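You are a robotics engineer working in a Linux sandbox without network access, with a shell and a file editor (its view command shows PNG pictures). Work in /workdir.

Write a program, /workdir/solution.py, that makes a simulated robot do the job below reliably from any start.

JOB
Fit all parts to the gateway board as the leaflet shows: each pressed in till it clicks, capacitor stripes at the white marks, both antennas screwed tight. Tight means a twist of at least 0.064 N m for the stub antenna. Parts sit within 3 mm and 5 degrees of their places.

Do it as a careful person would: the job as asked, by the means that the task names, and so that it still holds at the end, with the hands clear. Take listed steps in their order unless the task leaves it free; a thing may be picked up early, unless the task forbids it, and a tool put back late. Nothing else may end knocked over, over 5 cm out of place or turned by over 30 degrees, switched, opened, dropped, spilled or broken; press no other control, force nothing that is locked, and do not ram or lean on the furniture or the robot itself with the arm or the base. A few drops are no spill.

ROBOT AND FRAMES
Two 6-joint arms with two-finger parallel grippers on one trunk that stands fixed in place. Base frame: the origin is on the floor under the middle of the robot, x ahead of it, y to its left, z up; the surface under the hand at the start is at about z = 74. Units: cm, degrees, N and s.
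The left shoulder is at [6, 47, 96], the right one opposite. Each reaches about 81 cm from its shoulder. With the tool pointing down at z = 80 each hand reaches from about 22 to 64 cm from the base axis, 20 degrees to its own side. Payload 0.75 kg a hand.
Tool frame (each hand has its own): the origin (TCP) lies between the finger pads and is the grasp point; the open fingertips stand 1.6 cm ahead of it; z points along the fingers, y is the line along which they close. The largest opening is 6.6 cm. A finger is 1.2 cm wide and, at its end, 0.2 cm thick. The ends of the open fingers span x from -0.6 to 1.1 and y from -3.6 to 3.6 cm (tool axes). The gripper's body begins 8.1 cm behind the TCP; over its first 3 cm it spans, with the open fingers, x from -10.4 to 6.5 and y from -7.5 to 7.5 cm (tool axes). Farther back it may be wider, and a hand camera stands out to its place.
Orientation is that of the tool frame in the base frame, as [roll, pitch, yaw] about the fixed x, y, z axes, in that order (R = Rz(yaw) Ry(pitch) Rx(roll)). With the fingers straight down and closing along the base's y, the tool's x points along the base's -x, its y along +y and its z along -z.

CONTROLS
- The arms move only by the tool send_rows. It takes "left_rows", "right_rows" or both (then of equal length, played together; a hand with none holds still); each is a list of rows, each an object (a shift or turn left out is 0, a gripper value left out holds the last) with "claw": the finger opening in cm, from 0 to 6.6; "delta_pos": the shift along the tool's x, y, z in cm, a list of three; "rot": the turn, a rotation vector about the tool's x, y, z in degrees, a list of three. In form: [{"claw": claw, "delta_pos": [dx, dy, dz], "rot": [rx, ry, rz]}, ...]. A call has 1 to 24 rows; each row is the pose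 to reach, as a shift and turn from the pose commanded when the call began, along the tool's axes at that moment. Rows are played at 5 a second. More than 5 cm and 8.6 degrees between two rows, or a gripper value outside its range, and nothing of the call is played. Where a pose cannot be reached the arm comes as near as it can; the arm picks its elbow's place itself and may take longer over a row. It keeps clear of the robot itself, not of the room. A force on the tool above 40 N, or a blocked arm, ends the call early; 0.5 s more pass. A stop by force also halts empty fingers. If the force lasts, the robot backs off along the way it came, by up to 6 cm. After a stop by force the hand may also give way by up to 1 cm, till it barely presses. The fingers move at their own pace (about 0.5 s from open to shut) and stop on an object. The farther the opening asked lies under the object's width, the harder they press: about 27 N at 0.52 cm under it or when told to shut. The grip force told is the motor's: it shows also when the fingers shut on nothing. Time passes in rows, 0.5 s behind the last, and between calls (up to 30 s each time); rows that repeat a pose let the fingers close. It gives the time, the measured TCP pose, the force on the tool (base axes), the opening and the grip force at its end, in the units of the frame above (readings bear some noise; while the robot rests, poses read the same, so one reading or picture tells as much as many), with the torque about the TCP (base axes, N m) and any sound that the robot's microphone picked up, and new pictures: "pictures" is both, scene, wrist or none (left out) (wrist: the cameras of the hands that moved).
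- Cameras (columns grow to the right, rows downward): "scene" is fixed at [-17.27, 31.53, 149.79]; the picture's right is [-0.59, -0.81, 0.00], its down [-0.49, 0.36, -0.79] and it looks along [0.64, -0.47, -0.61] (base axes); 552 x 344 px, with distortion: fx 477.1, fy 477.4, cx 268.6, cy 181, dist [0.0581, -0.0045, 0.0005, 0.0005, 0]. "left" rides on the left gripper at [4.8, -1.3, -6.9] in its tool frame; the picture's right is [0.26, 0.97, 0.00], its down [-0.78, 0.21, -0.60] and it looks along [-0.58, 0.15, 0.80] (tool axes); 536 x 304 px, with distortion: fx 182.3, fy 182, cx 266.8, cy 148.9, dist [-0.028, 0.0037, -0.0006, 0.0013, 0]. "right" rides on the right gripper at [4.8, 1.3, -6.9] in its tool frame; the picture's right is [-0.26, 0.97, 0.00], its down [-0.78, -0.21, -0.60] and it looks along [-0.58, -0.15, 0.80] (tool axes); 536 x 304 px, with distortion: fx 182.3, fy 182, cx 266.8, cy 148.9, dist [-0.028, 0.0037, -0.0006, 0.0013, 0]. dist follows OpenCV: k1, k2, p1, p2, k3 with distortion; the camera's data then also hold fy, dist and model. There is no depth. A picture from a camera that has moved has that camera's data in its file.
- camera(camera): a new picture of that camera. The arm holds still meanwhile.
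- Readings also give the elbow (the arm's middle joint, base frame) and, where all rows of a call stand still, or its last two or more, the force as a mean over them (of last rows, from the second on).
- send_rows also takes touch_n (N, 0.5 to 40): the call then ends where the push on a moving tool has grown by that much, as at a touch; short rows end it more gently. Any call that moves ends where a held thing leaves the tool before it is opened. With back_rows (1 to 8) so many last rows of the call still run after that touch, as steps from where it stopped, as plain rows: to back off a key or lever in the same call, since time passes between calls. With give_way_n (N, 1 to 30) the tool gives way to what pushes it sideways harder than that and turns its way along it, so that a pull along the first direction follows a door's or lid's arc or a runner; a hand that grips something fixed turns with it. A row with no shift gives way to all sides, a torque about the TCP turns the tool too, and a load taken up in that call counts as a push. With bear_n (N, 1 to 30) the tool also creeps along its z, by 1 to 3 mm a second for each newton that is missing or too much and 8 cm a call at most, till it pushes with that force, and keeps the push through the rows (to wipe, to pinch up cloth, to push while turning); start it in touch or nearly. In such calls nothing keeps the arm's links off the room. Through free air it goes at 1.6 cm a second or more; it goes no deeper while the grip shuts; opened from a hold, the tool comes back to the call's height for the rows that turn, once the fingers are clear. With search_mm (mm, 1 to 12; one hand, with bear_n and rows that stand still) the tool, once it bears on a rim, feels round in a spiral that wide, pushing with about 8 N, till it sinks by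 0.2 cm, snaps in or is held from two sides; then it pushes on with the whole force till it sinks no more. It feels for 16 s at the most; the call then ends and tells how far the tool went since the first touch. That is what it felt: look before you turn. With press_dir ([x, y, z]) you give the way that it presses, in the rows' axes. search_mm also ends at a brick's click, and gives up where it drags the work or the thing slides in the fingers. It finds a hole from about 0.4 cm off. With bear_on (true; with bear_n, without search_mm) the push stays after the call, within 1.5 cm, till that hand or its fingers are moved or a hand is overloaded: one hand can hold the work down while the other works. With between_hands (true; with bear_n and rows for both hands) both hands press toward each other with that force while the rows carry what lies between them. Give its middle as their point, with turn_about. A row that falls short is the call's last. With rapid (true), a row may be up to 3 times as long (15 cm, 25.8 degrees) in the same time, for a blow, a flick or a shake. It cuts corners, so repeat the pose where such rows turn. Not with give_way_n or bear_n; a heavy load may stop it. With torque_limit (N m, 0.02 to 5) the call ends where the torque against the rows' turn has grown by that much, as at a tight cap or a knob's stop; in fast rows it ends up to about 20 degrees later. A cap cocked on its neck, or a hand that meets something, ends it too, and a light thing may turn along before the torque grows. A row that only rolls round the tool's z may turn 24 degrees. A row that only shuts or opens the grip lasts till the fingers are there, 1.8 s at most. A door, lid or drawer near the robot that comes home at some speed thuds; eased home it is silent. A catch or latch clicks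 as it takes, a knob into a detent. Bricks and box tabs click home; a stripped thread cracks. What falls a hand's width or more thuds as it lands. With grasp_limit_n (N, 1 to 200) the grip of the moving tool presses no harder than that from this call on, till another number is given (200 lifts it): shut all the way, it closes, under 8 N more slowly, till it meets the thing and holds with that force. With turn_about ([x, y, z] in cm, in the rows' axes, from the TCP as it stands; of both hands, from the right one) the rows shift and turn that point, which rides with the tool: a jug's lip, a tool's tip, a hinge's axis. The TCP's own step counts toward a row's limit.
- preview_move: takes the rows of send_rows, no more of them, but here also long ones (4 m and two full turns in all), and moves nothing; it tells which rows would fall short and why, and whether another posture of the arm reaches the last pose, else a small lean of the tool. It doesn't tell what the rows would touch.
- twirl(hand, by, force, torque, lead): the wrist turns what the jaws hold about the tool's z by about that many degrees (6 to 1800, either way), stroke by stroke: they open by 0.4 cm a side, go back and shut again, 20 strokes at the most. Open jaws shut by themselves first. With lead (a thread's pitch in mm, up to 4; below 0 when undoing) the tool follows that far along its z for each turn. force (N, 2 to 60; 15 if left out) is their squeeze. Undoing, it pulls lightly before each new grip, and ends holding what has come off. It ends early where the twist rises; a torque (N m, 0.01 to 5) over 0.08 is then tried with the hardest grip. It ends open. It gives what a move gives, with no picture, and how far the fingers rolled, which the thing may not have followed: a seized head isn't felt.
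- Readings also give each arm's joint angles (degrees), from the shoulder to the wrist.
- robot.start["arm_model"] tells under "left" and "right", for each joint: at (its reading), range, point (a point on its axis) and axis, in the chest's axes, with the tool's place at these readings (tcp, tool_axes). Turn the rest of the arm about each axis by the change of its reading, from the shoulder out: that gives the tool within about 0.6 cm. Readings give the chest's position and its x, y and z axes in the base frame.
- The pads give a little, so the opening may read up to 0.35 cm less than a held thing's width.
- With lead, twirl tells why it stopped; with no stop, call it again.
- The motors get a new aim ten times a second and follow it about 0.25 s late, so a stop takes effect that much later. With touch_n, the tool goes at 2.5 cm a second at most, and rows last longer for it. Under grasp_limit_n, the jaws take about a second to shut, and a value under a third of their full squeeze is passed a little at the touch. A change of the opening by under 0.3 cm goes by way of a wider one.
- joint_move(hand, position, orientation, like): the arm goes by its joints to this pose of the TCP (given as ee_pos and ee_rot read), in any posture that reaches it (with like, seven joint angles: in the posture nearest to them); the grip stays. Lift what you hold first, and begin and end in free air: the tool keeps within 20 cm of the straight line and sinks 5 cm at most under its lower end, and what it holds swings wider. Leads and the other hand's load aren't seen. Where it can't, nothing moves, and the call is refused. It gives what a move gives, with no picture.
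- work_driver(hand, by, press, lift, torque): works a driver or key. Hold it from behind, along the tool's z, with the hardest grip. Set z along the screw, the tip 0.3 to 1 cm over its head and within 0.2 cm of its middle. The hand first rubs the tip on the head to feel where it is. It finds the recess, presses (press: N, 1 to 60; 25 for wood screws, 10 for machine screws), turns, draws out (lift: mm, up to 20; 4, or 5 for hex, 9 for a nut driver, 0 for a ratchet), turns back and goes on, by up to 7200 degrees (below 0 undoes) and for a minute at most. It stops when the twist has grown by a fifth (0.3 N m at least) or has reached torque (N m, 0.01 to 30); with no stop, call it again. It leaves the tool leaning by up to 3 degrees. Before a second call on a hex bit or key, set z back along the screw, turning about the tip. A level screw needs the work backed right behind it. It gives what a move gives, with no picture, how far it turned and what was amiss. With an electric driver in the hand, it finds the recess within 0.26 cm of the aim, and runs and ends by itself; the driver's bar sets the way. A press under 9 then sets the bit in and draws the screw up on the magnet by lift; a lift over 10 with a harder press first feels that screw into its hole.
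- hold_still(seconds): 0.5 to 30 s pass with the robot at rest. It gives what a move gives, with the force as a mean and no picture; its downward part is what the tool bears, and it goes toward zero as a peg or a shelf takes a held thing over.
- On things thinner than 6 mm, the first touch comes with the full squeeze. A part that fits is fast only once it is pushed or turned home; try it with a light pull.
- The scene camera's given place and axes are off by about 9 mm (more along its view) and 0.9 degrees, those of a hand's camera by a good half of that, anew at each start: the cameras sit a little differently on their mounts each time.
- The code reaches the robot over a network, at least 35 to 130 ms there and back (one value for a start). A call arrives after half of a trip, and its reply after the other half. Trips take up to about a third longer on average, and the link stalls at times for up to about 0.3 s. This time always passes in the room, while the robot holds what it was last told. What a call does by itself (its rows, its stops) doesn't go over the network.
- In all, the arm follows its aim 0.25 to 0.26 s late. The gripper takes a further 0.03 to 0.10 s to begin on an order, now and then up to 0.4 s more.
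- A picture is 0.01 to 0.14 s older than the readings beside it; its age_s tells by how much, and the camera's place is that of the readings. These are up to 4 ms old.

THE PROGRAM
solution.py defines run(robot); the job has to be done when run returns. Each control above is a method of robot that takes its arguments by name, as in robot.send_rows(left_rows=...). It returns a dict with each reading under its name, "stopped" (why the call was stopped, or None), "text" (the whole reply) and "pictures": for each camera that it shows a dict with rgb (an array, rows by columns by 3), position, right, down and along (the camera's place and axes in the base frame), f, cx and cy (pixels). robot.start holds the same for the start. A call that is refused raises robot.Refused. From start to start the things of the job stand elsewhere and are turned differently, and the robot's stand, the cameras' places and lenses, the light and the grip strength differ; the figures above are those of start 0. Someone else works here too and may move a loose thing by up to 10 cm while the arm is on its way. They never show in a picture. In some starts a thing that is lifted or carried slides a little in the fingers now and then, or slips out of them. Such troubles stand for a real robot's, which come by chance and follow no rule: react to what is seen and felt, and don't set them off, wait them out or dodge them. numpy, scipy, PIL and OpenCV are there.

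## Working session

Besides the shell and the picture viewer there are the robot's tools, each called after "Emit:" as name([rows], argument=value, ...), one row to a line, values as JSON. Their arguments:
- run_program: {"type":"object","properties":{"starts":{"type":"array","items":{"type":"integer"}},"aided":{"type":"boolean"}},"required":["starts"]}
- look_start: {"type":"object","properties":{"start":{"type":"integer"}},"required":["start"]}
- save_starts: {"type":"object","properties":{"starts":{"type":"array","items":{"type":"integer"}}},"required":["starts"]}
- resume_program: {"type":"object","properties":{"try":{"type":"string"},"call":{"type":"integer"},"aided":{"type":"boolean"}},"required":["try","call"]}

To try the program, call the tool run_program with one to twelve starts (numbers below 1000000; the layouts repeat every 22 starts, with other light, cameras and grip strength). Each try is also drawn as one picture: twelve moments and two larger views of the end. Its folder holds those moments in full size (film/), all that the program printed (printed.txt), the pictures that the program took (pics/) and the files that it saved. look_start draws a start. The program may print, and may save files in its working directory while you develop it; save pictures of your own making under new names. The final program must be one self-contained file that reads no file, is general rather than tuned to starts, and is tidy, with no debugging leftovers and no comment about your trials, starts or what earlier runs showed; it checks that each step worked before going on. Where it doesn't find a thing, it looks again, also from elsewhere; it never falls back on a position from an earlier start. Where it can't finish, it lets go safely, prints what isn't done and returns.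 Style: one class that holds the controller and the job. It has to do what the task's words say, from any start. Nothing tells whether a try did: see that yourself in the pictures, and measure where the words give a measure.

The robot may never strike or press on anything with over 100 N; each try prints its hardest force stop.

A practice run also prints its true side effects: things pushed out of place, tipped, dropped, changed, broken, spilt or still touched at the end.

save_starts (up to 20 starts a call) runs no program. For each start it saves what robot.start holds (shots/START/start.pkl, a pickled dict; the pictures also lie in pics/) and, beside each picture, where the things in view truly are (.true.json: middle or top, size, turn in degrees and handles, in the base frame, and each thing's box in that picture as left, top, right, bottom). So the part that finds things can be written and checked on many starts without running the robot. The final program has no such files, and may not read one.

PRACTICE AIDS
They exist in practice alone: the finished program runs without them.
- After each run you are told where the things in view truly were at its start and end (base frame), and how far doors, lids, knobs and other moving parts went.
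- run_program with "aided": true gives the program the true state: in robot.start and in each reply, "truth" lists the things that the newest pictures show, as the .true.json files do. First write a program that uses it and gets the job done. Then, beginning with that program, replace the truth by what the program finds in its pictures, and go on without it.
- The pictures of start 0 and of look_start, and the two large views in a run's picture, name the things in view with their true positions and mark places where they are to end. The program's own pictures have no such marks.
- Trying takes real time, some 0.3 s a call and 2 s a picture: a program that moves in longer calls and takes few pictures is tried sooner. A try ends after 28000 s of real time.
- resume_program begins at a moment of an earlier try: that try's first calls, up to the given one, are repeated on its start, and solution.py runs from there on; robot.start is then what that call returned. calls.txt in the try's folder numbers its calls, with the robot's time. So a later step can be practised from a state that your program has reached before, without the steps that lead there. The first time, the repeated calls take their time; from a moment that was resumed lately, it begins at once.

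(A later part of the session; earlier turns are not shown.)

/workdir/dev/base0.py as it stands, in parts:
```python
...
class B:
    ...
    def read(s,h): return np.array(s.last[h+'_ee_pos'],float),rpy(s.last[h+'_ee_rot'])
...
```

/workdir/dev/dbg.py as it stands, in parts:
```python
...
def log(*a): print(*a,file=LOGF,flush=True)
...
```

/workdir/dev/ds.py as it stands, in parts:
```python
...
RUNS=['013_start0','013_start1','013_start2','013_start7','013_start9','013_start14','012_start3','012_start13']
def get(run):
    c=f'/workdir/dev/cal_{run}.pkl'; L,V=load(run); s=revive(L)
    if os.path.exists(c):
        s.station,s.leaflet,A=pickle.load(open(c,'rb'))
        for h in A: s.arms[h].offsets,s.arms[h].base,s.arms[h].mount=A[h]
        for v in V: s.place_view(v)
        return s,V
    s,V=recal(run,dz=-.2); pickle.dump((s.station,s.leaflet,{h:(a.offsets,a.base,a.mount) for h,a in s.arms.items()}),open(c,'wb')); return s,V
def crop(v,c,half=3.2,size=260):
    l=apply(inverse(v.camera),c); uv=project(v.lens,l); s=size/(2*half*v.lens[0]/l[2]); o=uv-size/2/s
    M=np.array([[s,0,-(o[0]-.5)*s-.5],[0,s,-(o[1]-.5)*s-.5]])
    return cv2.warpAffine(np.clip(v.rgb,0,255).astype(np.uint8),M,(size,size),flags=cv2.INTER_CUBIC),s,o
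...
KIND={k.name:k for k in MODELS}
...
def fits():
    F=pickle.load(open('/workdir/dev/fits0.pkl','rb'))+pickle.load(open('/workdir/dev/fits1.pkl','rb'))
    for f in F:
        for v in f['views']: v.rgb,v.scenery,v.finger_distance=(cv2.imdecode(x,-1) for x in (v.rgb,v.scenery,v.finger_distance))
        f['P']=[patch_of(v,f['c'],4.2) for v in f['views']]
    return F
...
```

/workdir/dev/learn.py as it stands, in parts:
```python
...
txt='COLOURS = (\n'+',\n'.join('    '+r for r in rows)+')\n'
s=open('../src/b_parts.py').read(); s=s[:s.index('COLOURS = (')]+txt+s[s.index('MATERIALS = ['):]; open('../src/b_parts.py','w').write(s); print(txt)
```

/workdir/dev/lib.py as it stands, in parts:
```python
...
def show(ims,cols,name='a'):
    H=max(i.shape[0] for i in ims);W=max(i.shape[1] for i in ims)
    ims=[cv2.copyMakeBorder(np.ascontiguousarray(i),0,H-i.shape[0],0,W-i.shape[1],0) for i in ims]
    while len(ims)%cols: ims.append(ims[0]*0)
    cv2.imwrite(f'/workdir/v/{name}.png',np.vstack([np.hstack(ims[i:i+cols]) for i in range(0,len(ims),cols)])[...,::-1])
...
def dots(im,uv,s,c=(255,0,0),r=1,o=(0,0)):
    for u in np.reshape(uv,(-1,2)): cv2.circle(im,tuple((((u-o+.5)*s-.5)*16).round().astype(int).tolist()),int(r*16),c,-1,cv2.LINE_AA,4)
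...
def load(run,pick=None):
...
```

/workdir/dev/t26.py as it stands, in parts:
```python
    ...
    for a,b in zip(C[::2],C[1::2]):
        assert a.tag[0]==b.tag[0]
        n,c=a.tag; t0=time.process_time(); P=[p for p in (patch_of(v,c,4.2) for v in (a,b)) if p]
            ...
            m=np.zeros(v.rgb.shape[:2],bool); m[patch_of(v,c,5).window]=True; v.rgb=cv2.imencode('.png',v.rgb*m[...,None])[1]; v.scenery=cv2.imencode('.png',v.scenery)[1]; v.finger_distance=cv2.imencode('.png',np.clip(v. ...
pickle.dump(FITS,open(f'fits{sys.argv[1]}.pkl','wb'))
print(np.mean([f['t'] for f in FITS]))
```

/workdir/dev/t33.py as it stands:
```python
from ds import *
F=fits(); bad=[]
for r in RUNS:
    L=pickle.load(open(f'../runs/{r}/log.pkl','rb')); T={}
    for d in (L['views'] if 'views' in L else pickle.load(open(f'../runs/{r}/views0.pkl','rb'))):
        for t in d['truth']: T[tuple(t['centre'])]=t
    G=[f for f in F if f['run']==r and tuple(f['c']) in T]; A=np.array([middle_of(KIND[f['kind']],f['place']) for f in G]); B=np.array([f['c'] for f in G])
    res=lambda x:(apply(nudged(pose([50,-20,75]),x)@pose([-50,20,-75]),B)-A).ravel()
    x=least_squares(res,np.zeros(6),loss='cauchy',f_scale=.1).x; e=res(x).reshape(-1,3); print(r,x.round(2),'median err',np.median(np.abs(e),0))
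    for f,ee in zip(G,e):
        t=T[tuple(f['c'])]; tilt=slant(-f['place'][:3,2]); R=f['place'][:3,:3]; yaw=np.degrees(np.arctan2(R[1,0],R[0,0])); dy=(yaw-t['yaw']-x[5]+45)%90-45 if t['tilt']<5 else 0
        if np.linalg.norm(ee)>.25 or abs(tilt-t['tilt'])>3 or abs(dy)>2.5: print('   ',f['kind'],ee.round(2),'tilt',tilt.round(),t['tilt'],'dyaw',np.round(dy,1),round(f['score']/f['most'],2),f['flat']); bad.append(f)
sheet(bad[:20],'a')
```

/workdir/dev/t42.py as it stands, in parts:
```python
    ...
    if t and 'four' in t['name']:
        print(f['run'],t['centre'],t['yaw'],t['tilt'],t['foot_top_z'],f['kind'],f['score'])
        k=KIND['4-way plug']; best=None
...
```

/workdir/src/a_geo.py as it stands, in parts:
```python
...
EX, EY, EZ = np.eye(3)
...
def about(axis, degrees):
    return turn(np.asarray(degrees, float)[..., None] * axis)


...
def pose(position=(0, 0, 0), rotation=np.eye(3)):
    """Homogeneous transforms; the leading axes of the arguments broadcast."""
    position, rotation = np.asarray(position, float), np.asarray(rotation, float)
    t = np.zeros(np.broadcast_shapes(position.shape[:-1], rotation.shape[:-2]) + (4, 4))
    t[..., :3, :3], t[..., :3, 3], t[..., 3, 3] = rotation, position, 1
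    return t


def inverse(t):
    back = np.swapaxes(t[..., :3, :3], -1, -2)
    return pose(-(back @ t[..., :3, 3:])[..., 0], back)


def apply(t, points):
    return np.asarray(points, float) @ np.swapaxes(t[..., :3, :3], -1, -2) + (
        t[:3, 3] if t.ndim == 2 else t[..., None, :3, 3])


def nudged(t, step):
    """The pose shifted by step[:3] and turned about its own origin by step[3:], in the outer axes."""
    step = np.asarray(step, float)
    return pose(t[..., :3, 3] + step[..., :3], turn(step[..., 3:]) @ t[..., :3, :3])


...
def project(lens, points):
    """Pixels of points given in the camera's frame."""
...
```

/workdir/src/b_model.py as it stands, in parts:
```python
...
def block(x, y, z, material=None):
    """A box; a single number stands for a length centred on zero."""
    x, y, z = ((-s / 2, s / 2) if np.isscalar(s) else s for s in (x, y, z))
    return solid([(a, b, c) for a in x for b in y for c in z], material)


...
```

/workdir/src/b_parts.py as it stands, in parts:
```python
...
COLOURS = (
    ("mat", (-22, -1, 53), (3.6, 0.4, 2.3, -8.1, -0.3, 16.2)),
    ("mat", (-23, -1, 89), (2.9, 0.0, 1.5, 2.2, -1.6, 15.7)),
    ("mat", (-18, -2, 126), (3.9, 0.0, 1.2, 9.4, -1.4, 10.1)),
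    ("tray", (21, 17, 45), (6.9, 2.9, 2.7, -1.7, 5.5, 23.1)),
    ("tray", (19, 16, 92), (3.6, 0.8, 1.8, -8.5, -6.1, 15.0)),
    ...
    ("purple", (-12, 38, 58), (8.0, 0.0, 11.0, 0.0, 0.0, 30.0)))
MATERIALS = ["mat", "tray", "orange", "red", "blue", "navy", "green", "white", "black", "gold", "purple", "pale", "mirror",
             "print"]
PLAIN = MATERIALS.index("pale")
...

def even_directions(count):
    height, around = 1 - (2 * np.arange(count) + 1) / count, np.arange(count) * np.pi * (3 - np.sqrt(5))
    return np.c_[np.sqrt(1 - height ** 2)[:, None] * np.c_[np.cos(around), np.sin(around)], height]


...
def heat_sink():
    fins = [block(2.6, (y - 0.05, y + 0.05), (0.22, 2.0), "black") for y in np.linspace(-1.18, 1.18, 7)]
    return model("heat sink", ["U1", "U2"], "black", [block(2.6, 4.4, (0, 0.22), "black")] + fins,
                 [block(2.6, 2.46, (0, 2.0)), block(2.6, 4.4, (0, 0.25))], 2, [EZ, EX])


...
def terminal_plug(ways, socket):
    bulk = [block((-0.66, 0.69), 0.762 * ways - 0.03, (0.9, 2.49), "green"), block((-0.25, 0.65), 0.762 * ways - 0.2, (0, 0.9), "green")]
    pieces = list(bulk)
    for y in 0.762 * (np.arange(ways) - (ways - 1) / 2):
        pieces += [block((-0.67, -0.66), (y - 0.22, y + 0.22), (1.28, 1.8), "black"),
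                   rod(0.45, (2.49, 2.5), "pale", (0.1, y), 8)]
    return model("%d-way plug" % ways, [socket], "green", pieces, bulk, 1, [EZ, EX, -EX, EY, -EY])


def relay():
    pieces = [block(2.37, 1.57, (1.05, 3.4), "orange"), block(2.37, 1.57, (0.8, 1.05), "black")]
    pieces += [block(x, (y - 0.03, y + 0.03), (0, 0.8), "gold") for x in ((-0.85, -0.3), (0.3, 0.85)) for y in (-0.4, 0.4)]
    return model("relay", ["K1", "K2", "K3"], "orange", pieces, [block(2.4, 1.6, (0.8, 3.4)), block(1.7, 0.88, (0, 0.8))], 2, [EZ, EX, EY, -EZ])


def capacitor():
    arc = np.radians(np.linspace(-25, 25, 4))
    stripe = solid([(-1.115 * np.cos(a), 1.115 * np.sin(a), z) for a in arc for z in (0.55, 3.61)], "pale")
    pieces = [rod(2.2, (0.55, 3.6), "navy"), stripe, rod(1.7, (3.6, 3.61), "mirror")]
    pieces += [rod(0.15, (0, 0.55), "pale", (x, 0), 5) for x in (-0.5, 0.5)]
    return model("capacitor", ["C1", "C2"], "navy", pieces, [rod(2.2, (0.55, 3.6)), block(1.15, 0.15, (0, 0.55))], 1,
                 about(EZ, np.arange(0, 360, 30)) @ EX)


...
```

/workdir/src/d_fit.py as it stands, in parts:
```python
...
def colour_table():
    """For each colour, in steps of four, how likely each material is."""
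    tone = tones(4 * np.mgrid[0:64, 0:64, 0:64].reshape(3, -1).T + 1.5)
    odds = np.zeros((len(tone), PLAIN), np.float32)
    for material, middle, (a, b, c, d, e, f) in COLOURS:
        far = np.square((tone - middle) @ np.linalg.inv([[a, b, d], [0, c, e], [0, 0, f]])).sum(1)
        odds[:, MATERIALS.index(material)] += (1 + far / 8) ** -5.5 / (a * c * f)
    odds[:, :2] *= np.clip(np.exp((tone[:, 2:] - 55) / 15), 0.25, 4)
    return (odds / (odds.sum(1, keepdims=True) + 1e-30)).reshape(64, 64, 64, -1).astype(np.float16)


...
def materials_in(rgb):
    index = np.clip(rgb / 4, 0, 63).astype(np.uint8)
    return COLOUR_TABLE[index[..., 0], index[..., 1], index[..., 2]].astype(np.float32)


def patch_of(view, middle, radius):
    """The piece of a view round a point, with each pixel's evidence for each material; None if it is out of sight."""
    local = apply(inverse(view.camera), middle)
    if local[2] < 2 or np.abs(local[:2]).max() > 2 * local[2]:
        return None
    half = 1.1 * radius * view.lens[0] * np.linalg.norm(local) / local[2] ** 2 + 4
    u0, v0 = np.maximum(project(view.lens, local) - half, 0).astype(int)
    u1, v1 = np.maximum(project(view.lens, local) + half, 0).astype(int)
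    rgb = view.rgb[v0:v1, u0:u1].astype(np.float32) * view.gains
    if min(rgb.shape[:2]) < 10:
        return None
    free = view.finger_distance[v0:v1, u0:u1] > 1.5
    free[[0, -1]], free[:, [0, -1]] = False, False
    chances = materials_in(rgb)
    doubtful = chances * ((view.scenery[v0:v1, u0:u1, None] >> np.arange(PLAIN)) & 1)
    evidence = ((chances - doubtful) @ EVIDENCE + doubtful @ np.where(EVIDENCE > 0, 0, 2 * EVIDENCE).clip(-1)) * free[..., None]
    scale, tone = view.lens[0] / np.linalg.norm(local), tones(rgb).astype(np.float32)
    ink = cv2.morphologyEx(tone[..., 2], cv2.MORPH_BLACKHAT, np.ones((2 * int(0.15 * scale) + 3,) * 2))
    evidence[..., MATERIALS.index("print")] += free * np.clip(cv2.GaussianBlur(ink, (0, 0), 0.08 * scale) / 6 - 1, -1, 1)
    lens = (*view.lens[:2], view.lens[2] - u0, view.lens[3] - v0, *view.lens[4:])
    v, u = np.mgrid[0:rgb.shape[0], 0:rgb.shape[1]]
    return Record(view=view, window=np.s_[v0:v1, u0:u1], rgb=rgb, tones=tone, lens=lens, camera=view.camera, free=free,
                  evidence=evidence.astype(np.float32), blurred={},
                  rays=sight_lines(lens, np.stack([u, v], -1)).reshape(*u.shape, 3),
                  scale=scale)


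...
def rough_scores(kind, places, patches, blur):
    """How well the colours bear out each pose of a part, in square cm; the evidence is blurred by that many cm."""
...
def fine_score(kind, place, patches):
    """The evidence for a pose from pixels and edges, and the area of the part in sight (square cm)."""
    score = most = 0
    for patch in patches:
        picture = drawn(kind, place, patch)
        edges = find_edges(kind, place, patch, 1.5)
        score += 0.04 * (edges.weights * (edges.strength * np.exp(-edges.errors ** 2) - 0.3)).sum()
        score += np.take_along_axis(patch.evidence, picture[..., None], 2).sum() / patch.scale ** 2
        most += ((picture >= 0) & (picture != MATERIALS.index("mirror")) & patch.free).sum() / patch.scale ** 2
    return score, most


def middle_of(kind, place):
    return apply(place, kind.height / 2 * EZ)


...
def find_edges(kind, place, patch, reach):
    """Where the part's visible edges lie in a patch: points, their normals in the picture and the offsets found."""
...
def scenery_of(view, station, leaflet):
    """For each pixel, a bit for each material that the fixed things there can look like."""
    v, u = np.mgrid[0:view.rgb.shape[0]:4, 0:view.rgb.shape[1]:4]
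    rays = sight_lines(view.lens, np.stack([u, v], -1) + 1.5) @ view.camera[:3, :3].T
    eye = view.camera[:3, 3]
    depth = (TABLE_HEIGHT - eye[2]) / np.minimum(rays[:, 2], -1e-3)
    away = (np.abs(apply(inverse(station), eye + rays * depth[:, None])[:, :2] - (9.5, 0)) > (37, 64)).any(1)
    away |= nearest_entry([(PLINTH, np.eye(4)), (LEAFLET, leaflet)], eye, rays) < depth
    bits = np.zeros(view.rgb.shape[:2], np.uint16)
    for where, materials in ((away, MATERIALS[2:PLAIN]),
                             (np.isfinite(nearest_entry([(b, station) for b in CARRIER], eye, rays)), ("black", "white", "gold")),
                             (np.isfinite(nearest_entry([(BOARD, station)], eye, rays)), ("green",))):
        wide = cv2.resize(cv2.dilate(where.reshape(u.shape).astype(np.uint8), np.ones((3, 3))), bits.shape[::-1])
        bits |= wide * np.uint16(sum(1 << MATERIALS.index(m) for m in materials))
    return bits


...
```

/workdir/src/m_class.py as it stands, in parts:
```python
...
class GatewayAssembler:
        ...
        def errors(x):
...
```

View /workdir/v/a.png

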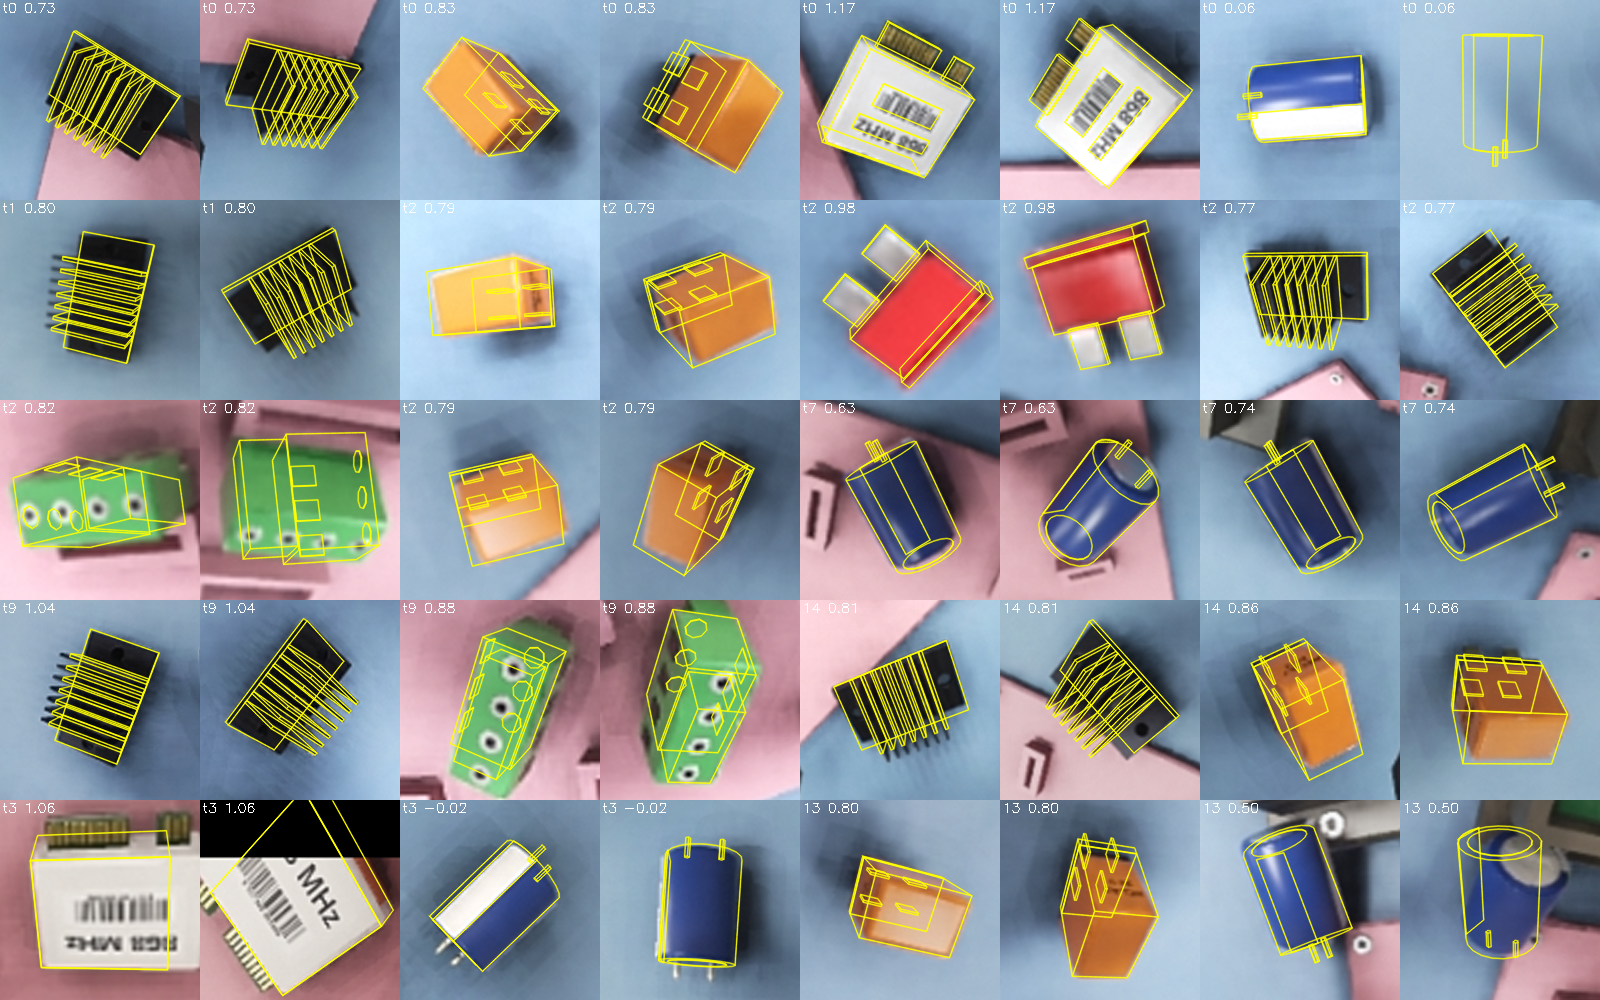

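```bash
cd /workdir/dev; cat >> ds.py <<'E'
PAL=np.array([(120,160,200),(240,160,190),(255,140,0),(255,0,0),(0,120,255),(0,0,140),(0,200,0),(255,255,255),(0,0,0),(200,200,0),(170,0,255)],float)
def classes(p,c,half=2.8,size=200):
    v=p.view; a=Record(**vars(v)); a.rgb=materials_in(v.rgb*v.gains)@PAL
    return [crop(v,c,half,size)[0],crop(a,c,half,size)[0]]
def truths():
    TR={}
    for r in RUNS:
        L=pickle.load(open(f'../runs/{r}/log.pkl','rb'))
        for d in (L['views'] if 'views' in L else pickle.load(open(f'../runs/{r}/views0.pkl','rb'))):
            for t in d['truth']: TR[r,tuple(t['centre'])]=t
    return TR
E
cat > t45.py <<'E'
from ds import *
F=fits(); TR=truths(); ims=[]
for r,n in [('t2','four'),('t9','four'),('t2','relay'),('t7','capa'),('t1','heat')]:
    for f in F:
        t=TR.get((f['run'],tuple(f['c'])))
        if t and f['run'].endswith(r) and n in t['name'] and len(ims)<40:
            for p in f['P']: ims+=classes(p,middle_of(KIND[f['kind']],f['place']))
show(ims,8)
E
python t45.py
```

```text
(no output)
```

View /workdir/v/a.png

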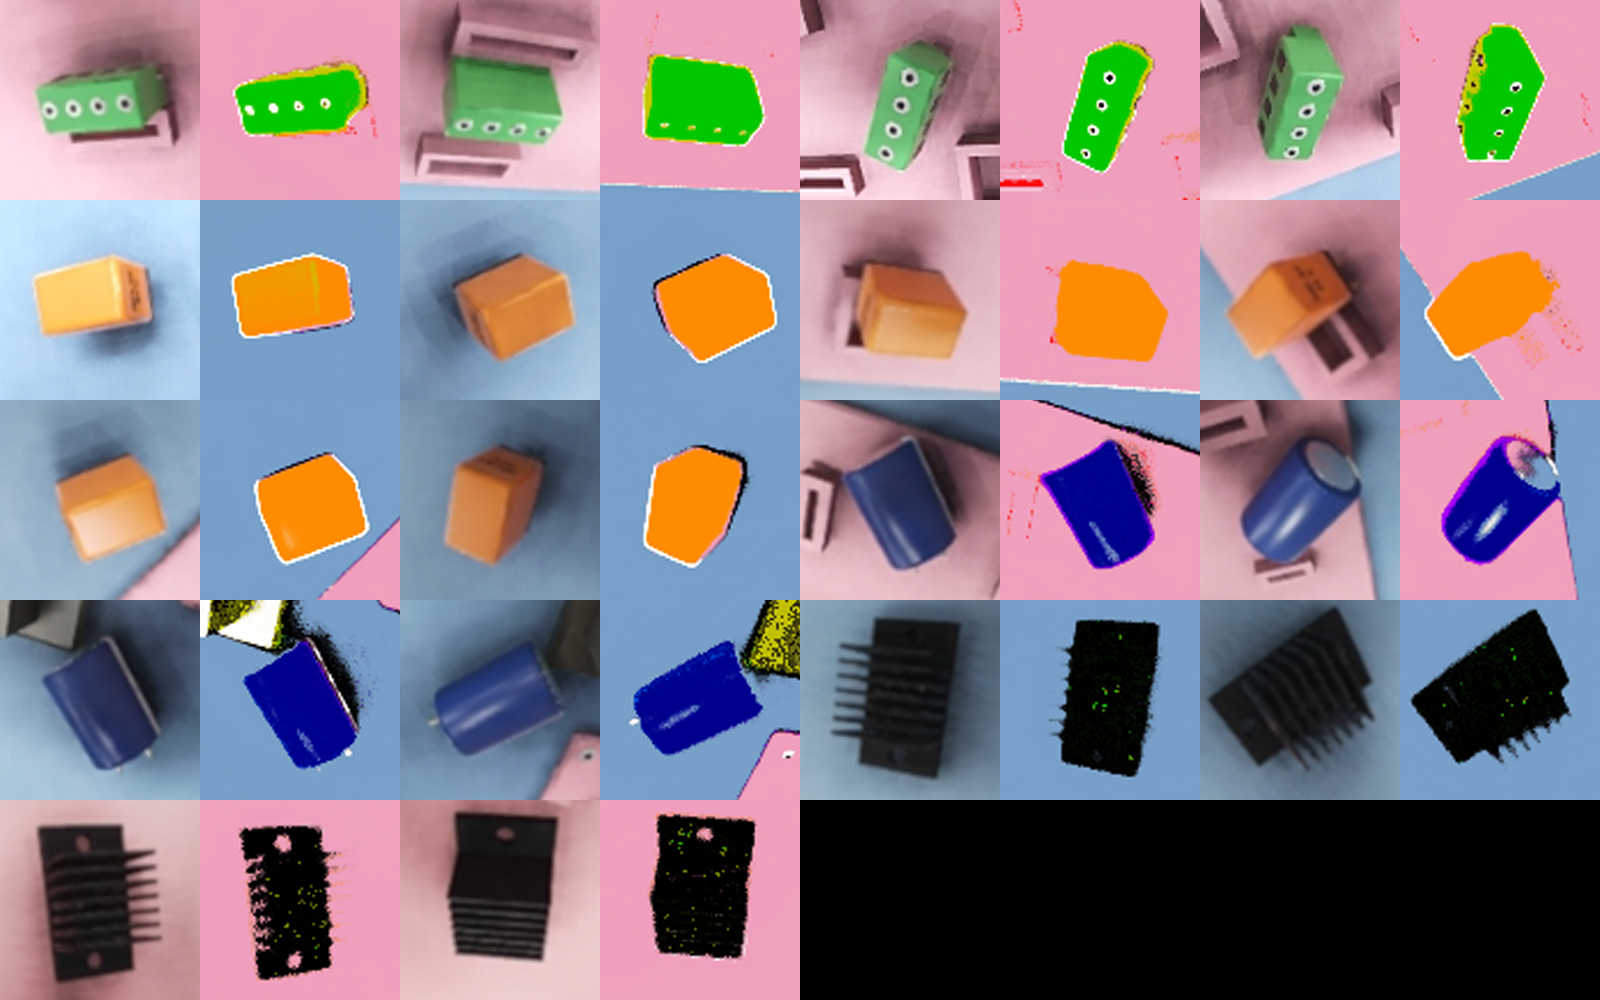

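```bash
cd /workdir; python - <<'E'
p='src/b_parts.py'; s=open(p).read()
a=s.index("MATERIALS = ["); b=s.index("def even_directions")
s=s[:a]+'''PLAIN = list(dict.fromkeys(name for name, _, _ in COLOURS))
# How much a colour speaks for a material, where that is not the usual: for its own colour and against all others.
LIKENESS = {
    "white": dict(navy=-1), "black": dict(green=-0.6), "green": dict(black=-0.2, gold=0.3), "purple": dict(navy=0.3),
    "navy": dict(blue=0.3, black=0, purple=0.3, white=-0.5), "blue": dict(navy=0.3, white=0), "red": dict(white=0, orange=0),
    "orange": dict(gold=0.3, red=0.3, white=-0.2), "gold": dict(white=0.2, black=0.1, green=0.3, orange=0, mat=-0.4, tray=-0.4),
    "pale": dict(white=1, mat=-0.3, tray=-0.3, navy=-1), "mirror": dict(white=0.2, mat=0, tray=0, navy=-0.7),
    "disc": dict(white=0.8, mat=0.2, tray=0.2, gold=0.5, black=0.2, navy=-1), "fin": dict(black=1, mat=-0.15, tray=-0.15),
    "shade": dict(black=0.4, gold=0.3, orange=0.1, mat=-0.1, tray=-0.1), "print": dict(white=1, black=0.5),
    "hole": dict(green=0.8, gold=1.2, black=1.5), "screw": dict(green=0.8, white=1.5, gold=1, black=1, mat=0.5, tray=0.5),
    "pin": dict(white=1, mat=0, tray=0, navy=0, black=0, green=0)}
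MATERIALS = list(dict.fromkeys(PLAIN + list(LIKENESS)))
EVIDENCE = np.array([[LIKENESS.get(material, {}).get(seen, 1 if seen == material else -1 if k < 2 else -0.4)
                      for material in MATERIALS] + [0] for k, seen in enumerate(PLAIN)], np.float32)
# Details that show as small dark (-1) or bright (1) spots, and how much that counts.
SPOTS = {"print": (-1, 1.0), "hole": (-1, 0.7), "screw": (1, 0.7), "pin": (1, 3.0)}


'''+s[b:]
s=s.replace('(0.22, 2.0), "black")','(0.22, 2.0), "fin")').replace('(1.28, 1.8), "black")','(1.28, 1.8), "hole")').replace('(2.49, 2.5), "pale"','(2.49, 2.5), "screw"')
s=s.replace('(0.8, 1.05), "black")','(0.8, 1.05), "shade")').replace('(0, 0.8), "gold") for x','(0, 0.8), "shade") for x').replace('(3.6, 3.61), "mirror")','(3.6, 3.61), "disc")').replace('(0, 0.55), "pale", (x','(0, 0.55), "pin", (x')
open(p,'w').write(s)
p='src/d_fit.py'; s=open(p).read()
s=s.replace("(len(tone), PLAIN)","(len(tone), len(PLAIN))").replace("np.arange(PLAIN)","np.arange(len(PLAIN))").replace("MATERIALS[2:PLAIN]","PLAIN[2:]")
a=s.index("    ink = cv2.morph"); b=s.index("    lens = (*view.lens[:2]")
s=s[:a]+'''    around = cv2.medianBlur(np.clip(tone[..., 2] + 40, 0, 255).astype(np.uint8), 2 * int(0.35 * scale) + 3) - 40.0
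    for material, (sign, weight) in SPOTS.items():
        spots = cv2.GaussianBlur(np.maximum(sign * (tone[..., 2] - around), 0), (0, 0), 0.06 * scale)
        evidence[..., MATERIALS.index(material)] += free * weight * np.clip(spots / 6 - 0.5, -1, 1)
'''+s[b:]
s=s.replace("score += 0.04 * (edges","score += 0.06 * (edges")
open(p,'w').write(s)
E
cd dev; time (python t26.py 0 & python t26.py 1; wait); python t33.py
```

```text
WRONG 012_start13 three-way terminal plug 5-way plug 0.5912321391239266
1.749135160424657
WRONG 012_start3 radio card medium can 0.9723856556085358
1.76151649964
013_start0 [-0.07 -0.5  -0.03 -0.   -0.1  -0.68] median err [0.047 0.026 0.038]
    heat sink [ 0.51 -0.07 -0.15] tilt 17.0 16 dyaw 0 0.73 False
    relay [-0.06 -0.05 -0.1 ] tilt 0.0 0 dyaw 11.8 0.74 True
    orange radio card [ 0.04 -0.01  0.02] tilt 89.0 85 dyaw 0 1.24 False
013_start1 [ 0.02 -0.13 -0.04  0.04  0.09 -0.17] median err [0.038 0.054 0.041]
    relay [-0.   -0.07 -0.05] tilt 0.0 5 dyaw 0 0.92 True
    heat sink [-0.19  0.32 -0.06] tilt 12.0 0 dyaw 2.0 0.72 False
013_start2 [ 0.05  0.27 -0.04 -0.08 -0.06  0.32] median err [0.03  0.054 0.043]
    relay [-0.01  0.15 -0.02] tilt 0.0 0 dyaw -4.5 0.82 True
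    red fuse [ 0.02  0.02 -0.02] tilt 90.0 87 dyaw 0 1.14 False
    heat sink [-0.03 -0.04  0.04] tilt 5.0 0 dyaw -0.7 1.03 False
    relay [ 0.03 -0.06 -0.06] tilt 0.0 0 dyaw -9.8 0.81 True
013_start7 [-0.21  0.09 -0.05 -0.01  0.06  0.23] median err [0.018 0.048 0.026]
    red fuse [-0.02  0.02  0.01] tilt 94.0 87 dyaw 0 1.17 False
    capacitor [-0.27 -0.23  0.02] tilt 90.0 90 dyaw 0 0.79 True
    medium can [-0.01  0.05  0.05] tilt 0.0 11 dyaw 0 0.74 True
013_start9 [-0.51 -0.59 -0.03 -0.02  0.05 -0.58] median err [0.021 0.053 0.033]
    heat sink [0.08 0.05 0.03] tilt 1.0 0 dyaw -3.6 0.89 True
    heat sink [ 0.13 -0.08  0.03] tilt 2.0 0 dyaw -3.3 0.79 False
013_start14 [ 0.21 -0.29 -0.03  0.02 -0.04 -0.36] median err [0.034 0.05  0.059]
    relay [0.12 0.1  0.11] tilt 5.0 0 dyaw -1.2 0.92 False
    heat sink [0.07 0.37 0.13] tilt 13.0 8 dyaw 0 0.55 False
    relay [-0.02  0.   -0.01] tilt 0.0 0 dyaw 5.3 0.79 True
012_start3 [-0.14 -0.24 -0.03 -0.03  0.16 -0.42] median err [0.03  0.04  0.037]
    medium can [-4.84 -0.68  0.48] tilt 5.0 90 dyaw 0 0.97 False
012_start13 [-0.05 -0.95 -0.01  0.01 -0.06 -0.8 ] median err [0.042 0.04  0.042]
    capacitor [0.18 0.18 0.35] tilt 90.0 65 dyaw 0 0.5 True
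    5-way plug [-0.01 -0.99  0.23] tilt 90.0 51 dyaw 0 0.59 True
    blue fuse [-0.14 -0.   -0.45] tilt 146.0 87 dyaw 0 0.45 False
    heat sink [ 0.39 -0.12 -0.37] tilt 15.0 0 dyaw -3.7 0.64 False
real	2m34.807s
user	4m56.149s
sys	0m2.326s
```

View /workdir/v/a.png

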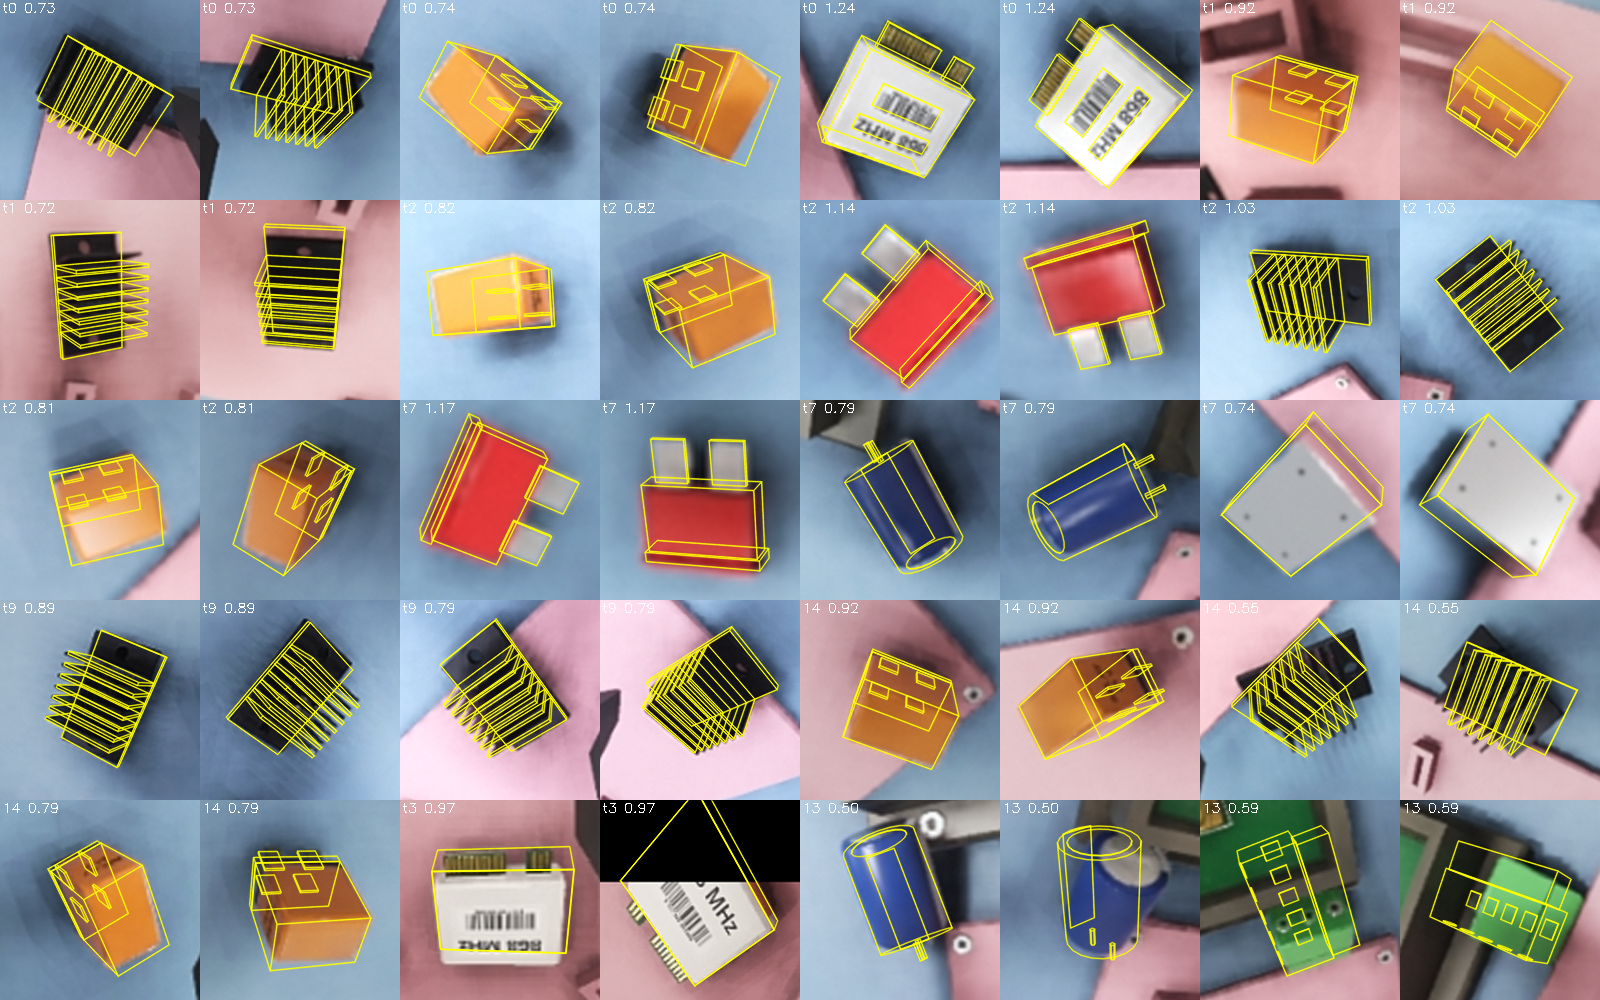

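```bash
cd /workdir/dev; cat >> ds.py <<'E'
def frames(F,TR):
    X={}
    for r in RUNS:
        G=[f for f in F if f['run']==r and (r,tuple(f['c'])) in TR]; A=np.array([middle_of(KIND[f['kind']],f['place']) for f in G]); B=np.array([f['c'] for f in G])
        M=lambda x:nudged(pose([50,-20,75]),x)@pose([-50,20,-75])
        X[r]=M(least_squares(lambda x:(apply(M(x),B)-A).ravel(),np.zeros(6),loss='cauchy',f_scale=.1).x)
    return X
def edged(p,k,pl,size=300,reach=2):
    im,s,o=crop(p.view,middle_of(k,pl),np.ptp(k.hull.vertices,axis=0).max()*.7,size); e=find_edges(k,pl,p,reach)
    uv=project(p.view.lens,apply(inverse(p.camera),e.points)); dots(im,uv,s,(255,255,0),1.3,o); dots(im,(uv+e.normals*e.errors[:,None])[e.strength>.25],s,(255,0,0),1.3,o); return im
E
cat > t46.py <<'E'
from ds import *
F=fits(); TR=truths(); X=frames(F,TR); ims=[]
for n,kn in (('relay','relay'),('heat','heat sink')):
    k=KIND[kn]; c=0
    for f in F:
        t=TR.get((f['run'],tuple(f['c'])))
        if t and n in t['name'] and t['tilt']==0 and c<5 and f['score']<.85*f['most']:
            c+=1; pl=X[f['run']]@pose([*t['centre'][:2],t['foot_top_z'][0]],about(EZ,t['yaw']+90))
            print(fine_score(k,pl,f['P']),f['score'],rough_scores(k,np.array([pl,f['place']]),f['P'],.06))
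            ims+=[edged(p,k,pl) for p in f['P']]
show(ims,5)
E
python t46.py
```

```text
(np.float64(11.196113316198076), np.float64(16.288602164961482)) 11.772034374629573 [9.411 8.527]
(np.float64(11.76257812515546), np.float64(15.57383171171401)) 12.772087614900101 [8.977 8.835]
(np.float64(10.278430056393926), np.float64(14.383978133316308)) 11.601541872533023 [8.273 7.93 ]
(np.float64(11.593870371742574), np.float64(14.56449869989564)) 11.596569205916536 [9.318 8.235]
(np.float64(11.438629566022637), np.float64(15.87546468421382)) 12.587447509289142 [8.546 9.094]
(np.float64(18.142255284239845), np.float64(23.00150781028617)) 18.1796897336826 [12.4   12.845]
(np.float64(16.176958577928097), np.float64(23.871630592126472)) 18.25716242332149 [14.76  13.885]
(np.float64(16.244161255295545), np.float64(23.231064121263028)) 16.844924913792795 [11.457 11.33 ]
(np.float64(22.180865470505296), np.float64(23.399490319386075)) 16.210610441683695 [12.979 19.144]
```

View /workdir/v/a.png

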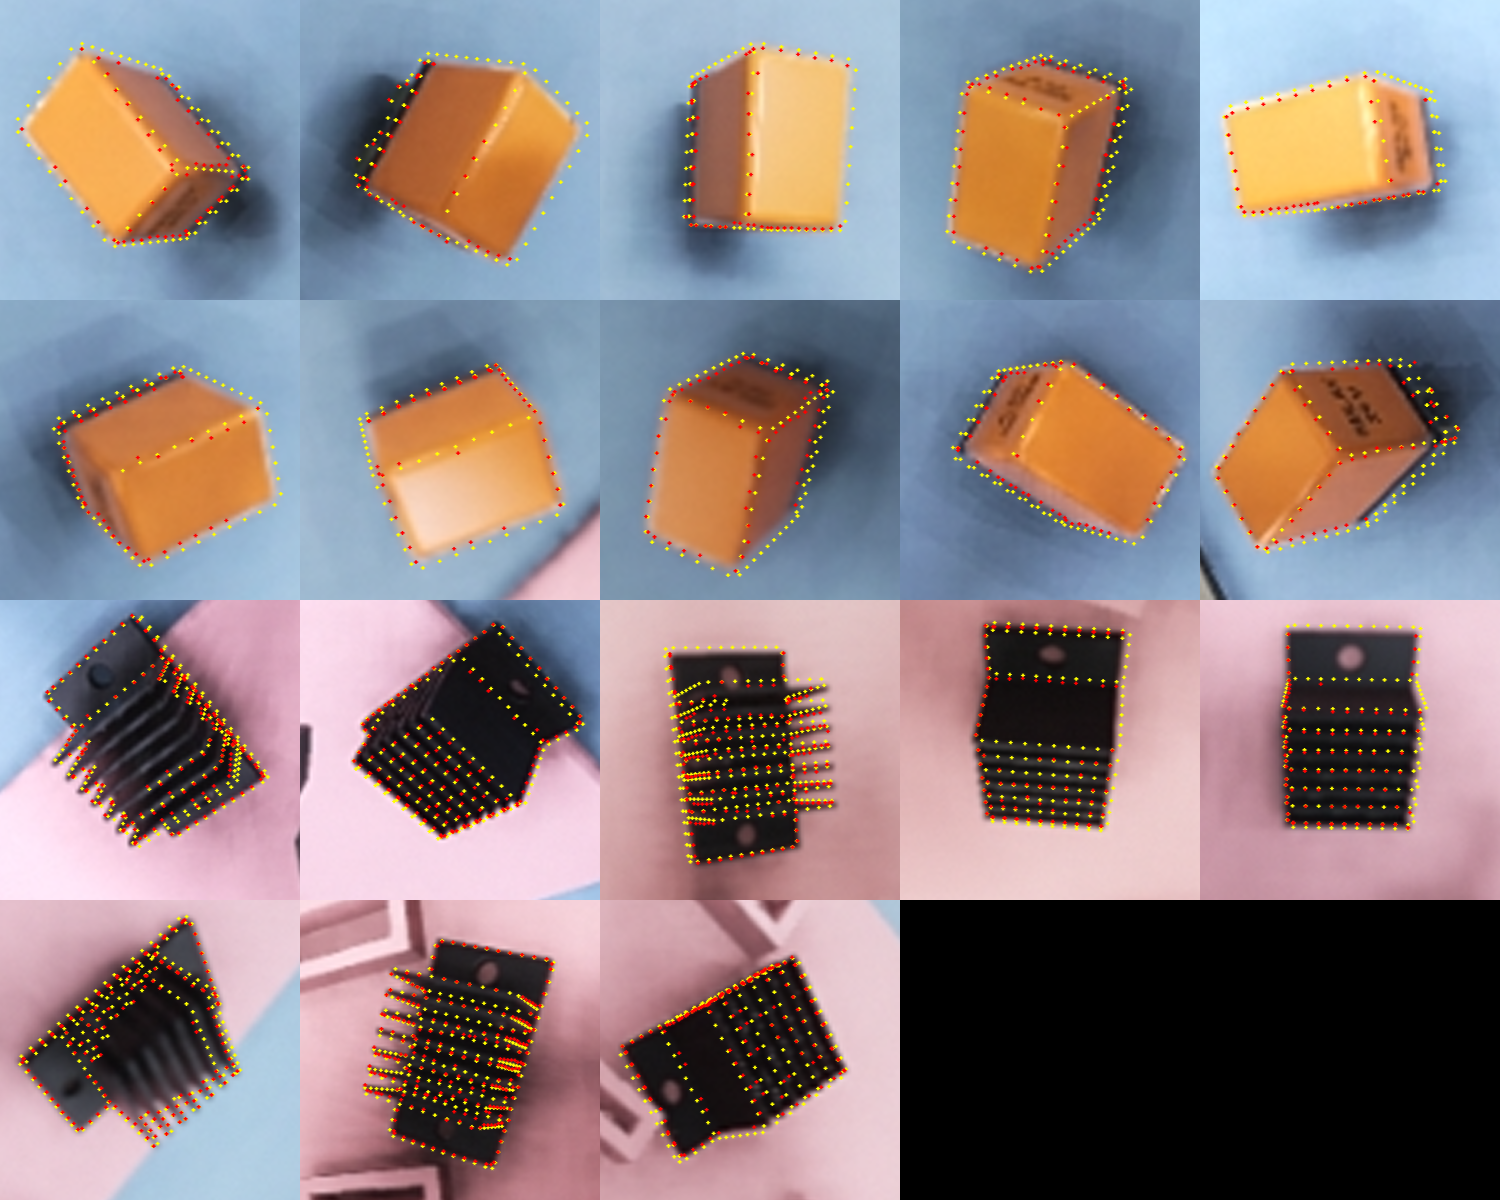

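```bash
cd /workdir; python - <<'E'
p='src/b_parts.py'; s=open(p).read()
s=s.replace('''    fins = [block(2.6, (y - 0.05, y + 0.05), (0.22, 2.0), "fin") for y in np.linspace(-1.18, 1.18, 7)]
''','''    fins = [block(2.58, y, (0.22, 2.0), "black") for y in ((-1.22, -1.12), (1.12, 1.22))] + [block(2.5, 2.24, (0.22, 1.96), "fin")]
''').replace('block(2.6, 4.4, (0, 0.22), "black")','block(2.58, 4.37, (0, 0.22), "black")')
s=s.replace('block(2.37, 1.57, (1.05, 3.4), "orange"), block(2.37, 1.57, (0.8, 1.05), "shade")','block(2.3, 1.5, (1.08, 3.35), "orange"), block(2.24, 1.44, (0.82, 1.08), "shade")')
s=s.replace('"fin": dict(black=1, mat=-0.15, tray=-0.15)','"fin": dict(black=1, mat=-0.4, tray=-0.4)')
open(p,'w').write(s)
E
cd dev; sed -i 's/        assert a.tag\[0\]==b.tag\[0\]/        if len(sys.argv)>2 and not any(w in a.tag[0] for w in sys.argv[2:]): continue/; s/^pickle.dump(FITS,open/if len(sys.argv)>2: FITS+=[f for f in pickle.load(open(f"fits{sys.argv[1]}.pkl","rb")) if not any(g["run"]==f["run"] and (g["c"]==f["c"]).all() for g in FITS)]\npickle.dump(FITS,open/' t26.py;  time (python t26.py 0 relay heat & python t26.py 1 relay heat; wait); python t33.py | grep -E "relay|heat"
```

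```text
1.7057055423698626
1.6947319481999992
    relay [-0.03 -0.   -0.04] tilt 0.0 0 dyaw 4.7 0.92 True
    relay [-0.04  0.02 -0.06] tilt 0.0 0 dyaw -2.8 0.99 True
    relay [-0.01 -0.04 -0.01] tilt 0.0 0 dyaw -3.3 1.04 True
    heat sink [ 0.06 -0.11  0.02] tilt 5.0 0 dyaw 3.1 0.66 False
real	0m40.341s
user	1m15.002s
sys	0m1.844s
```

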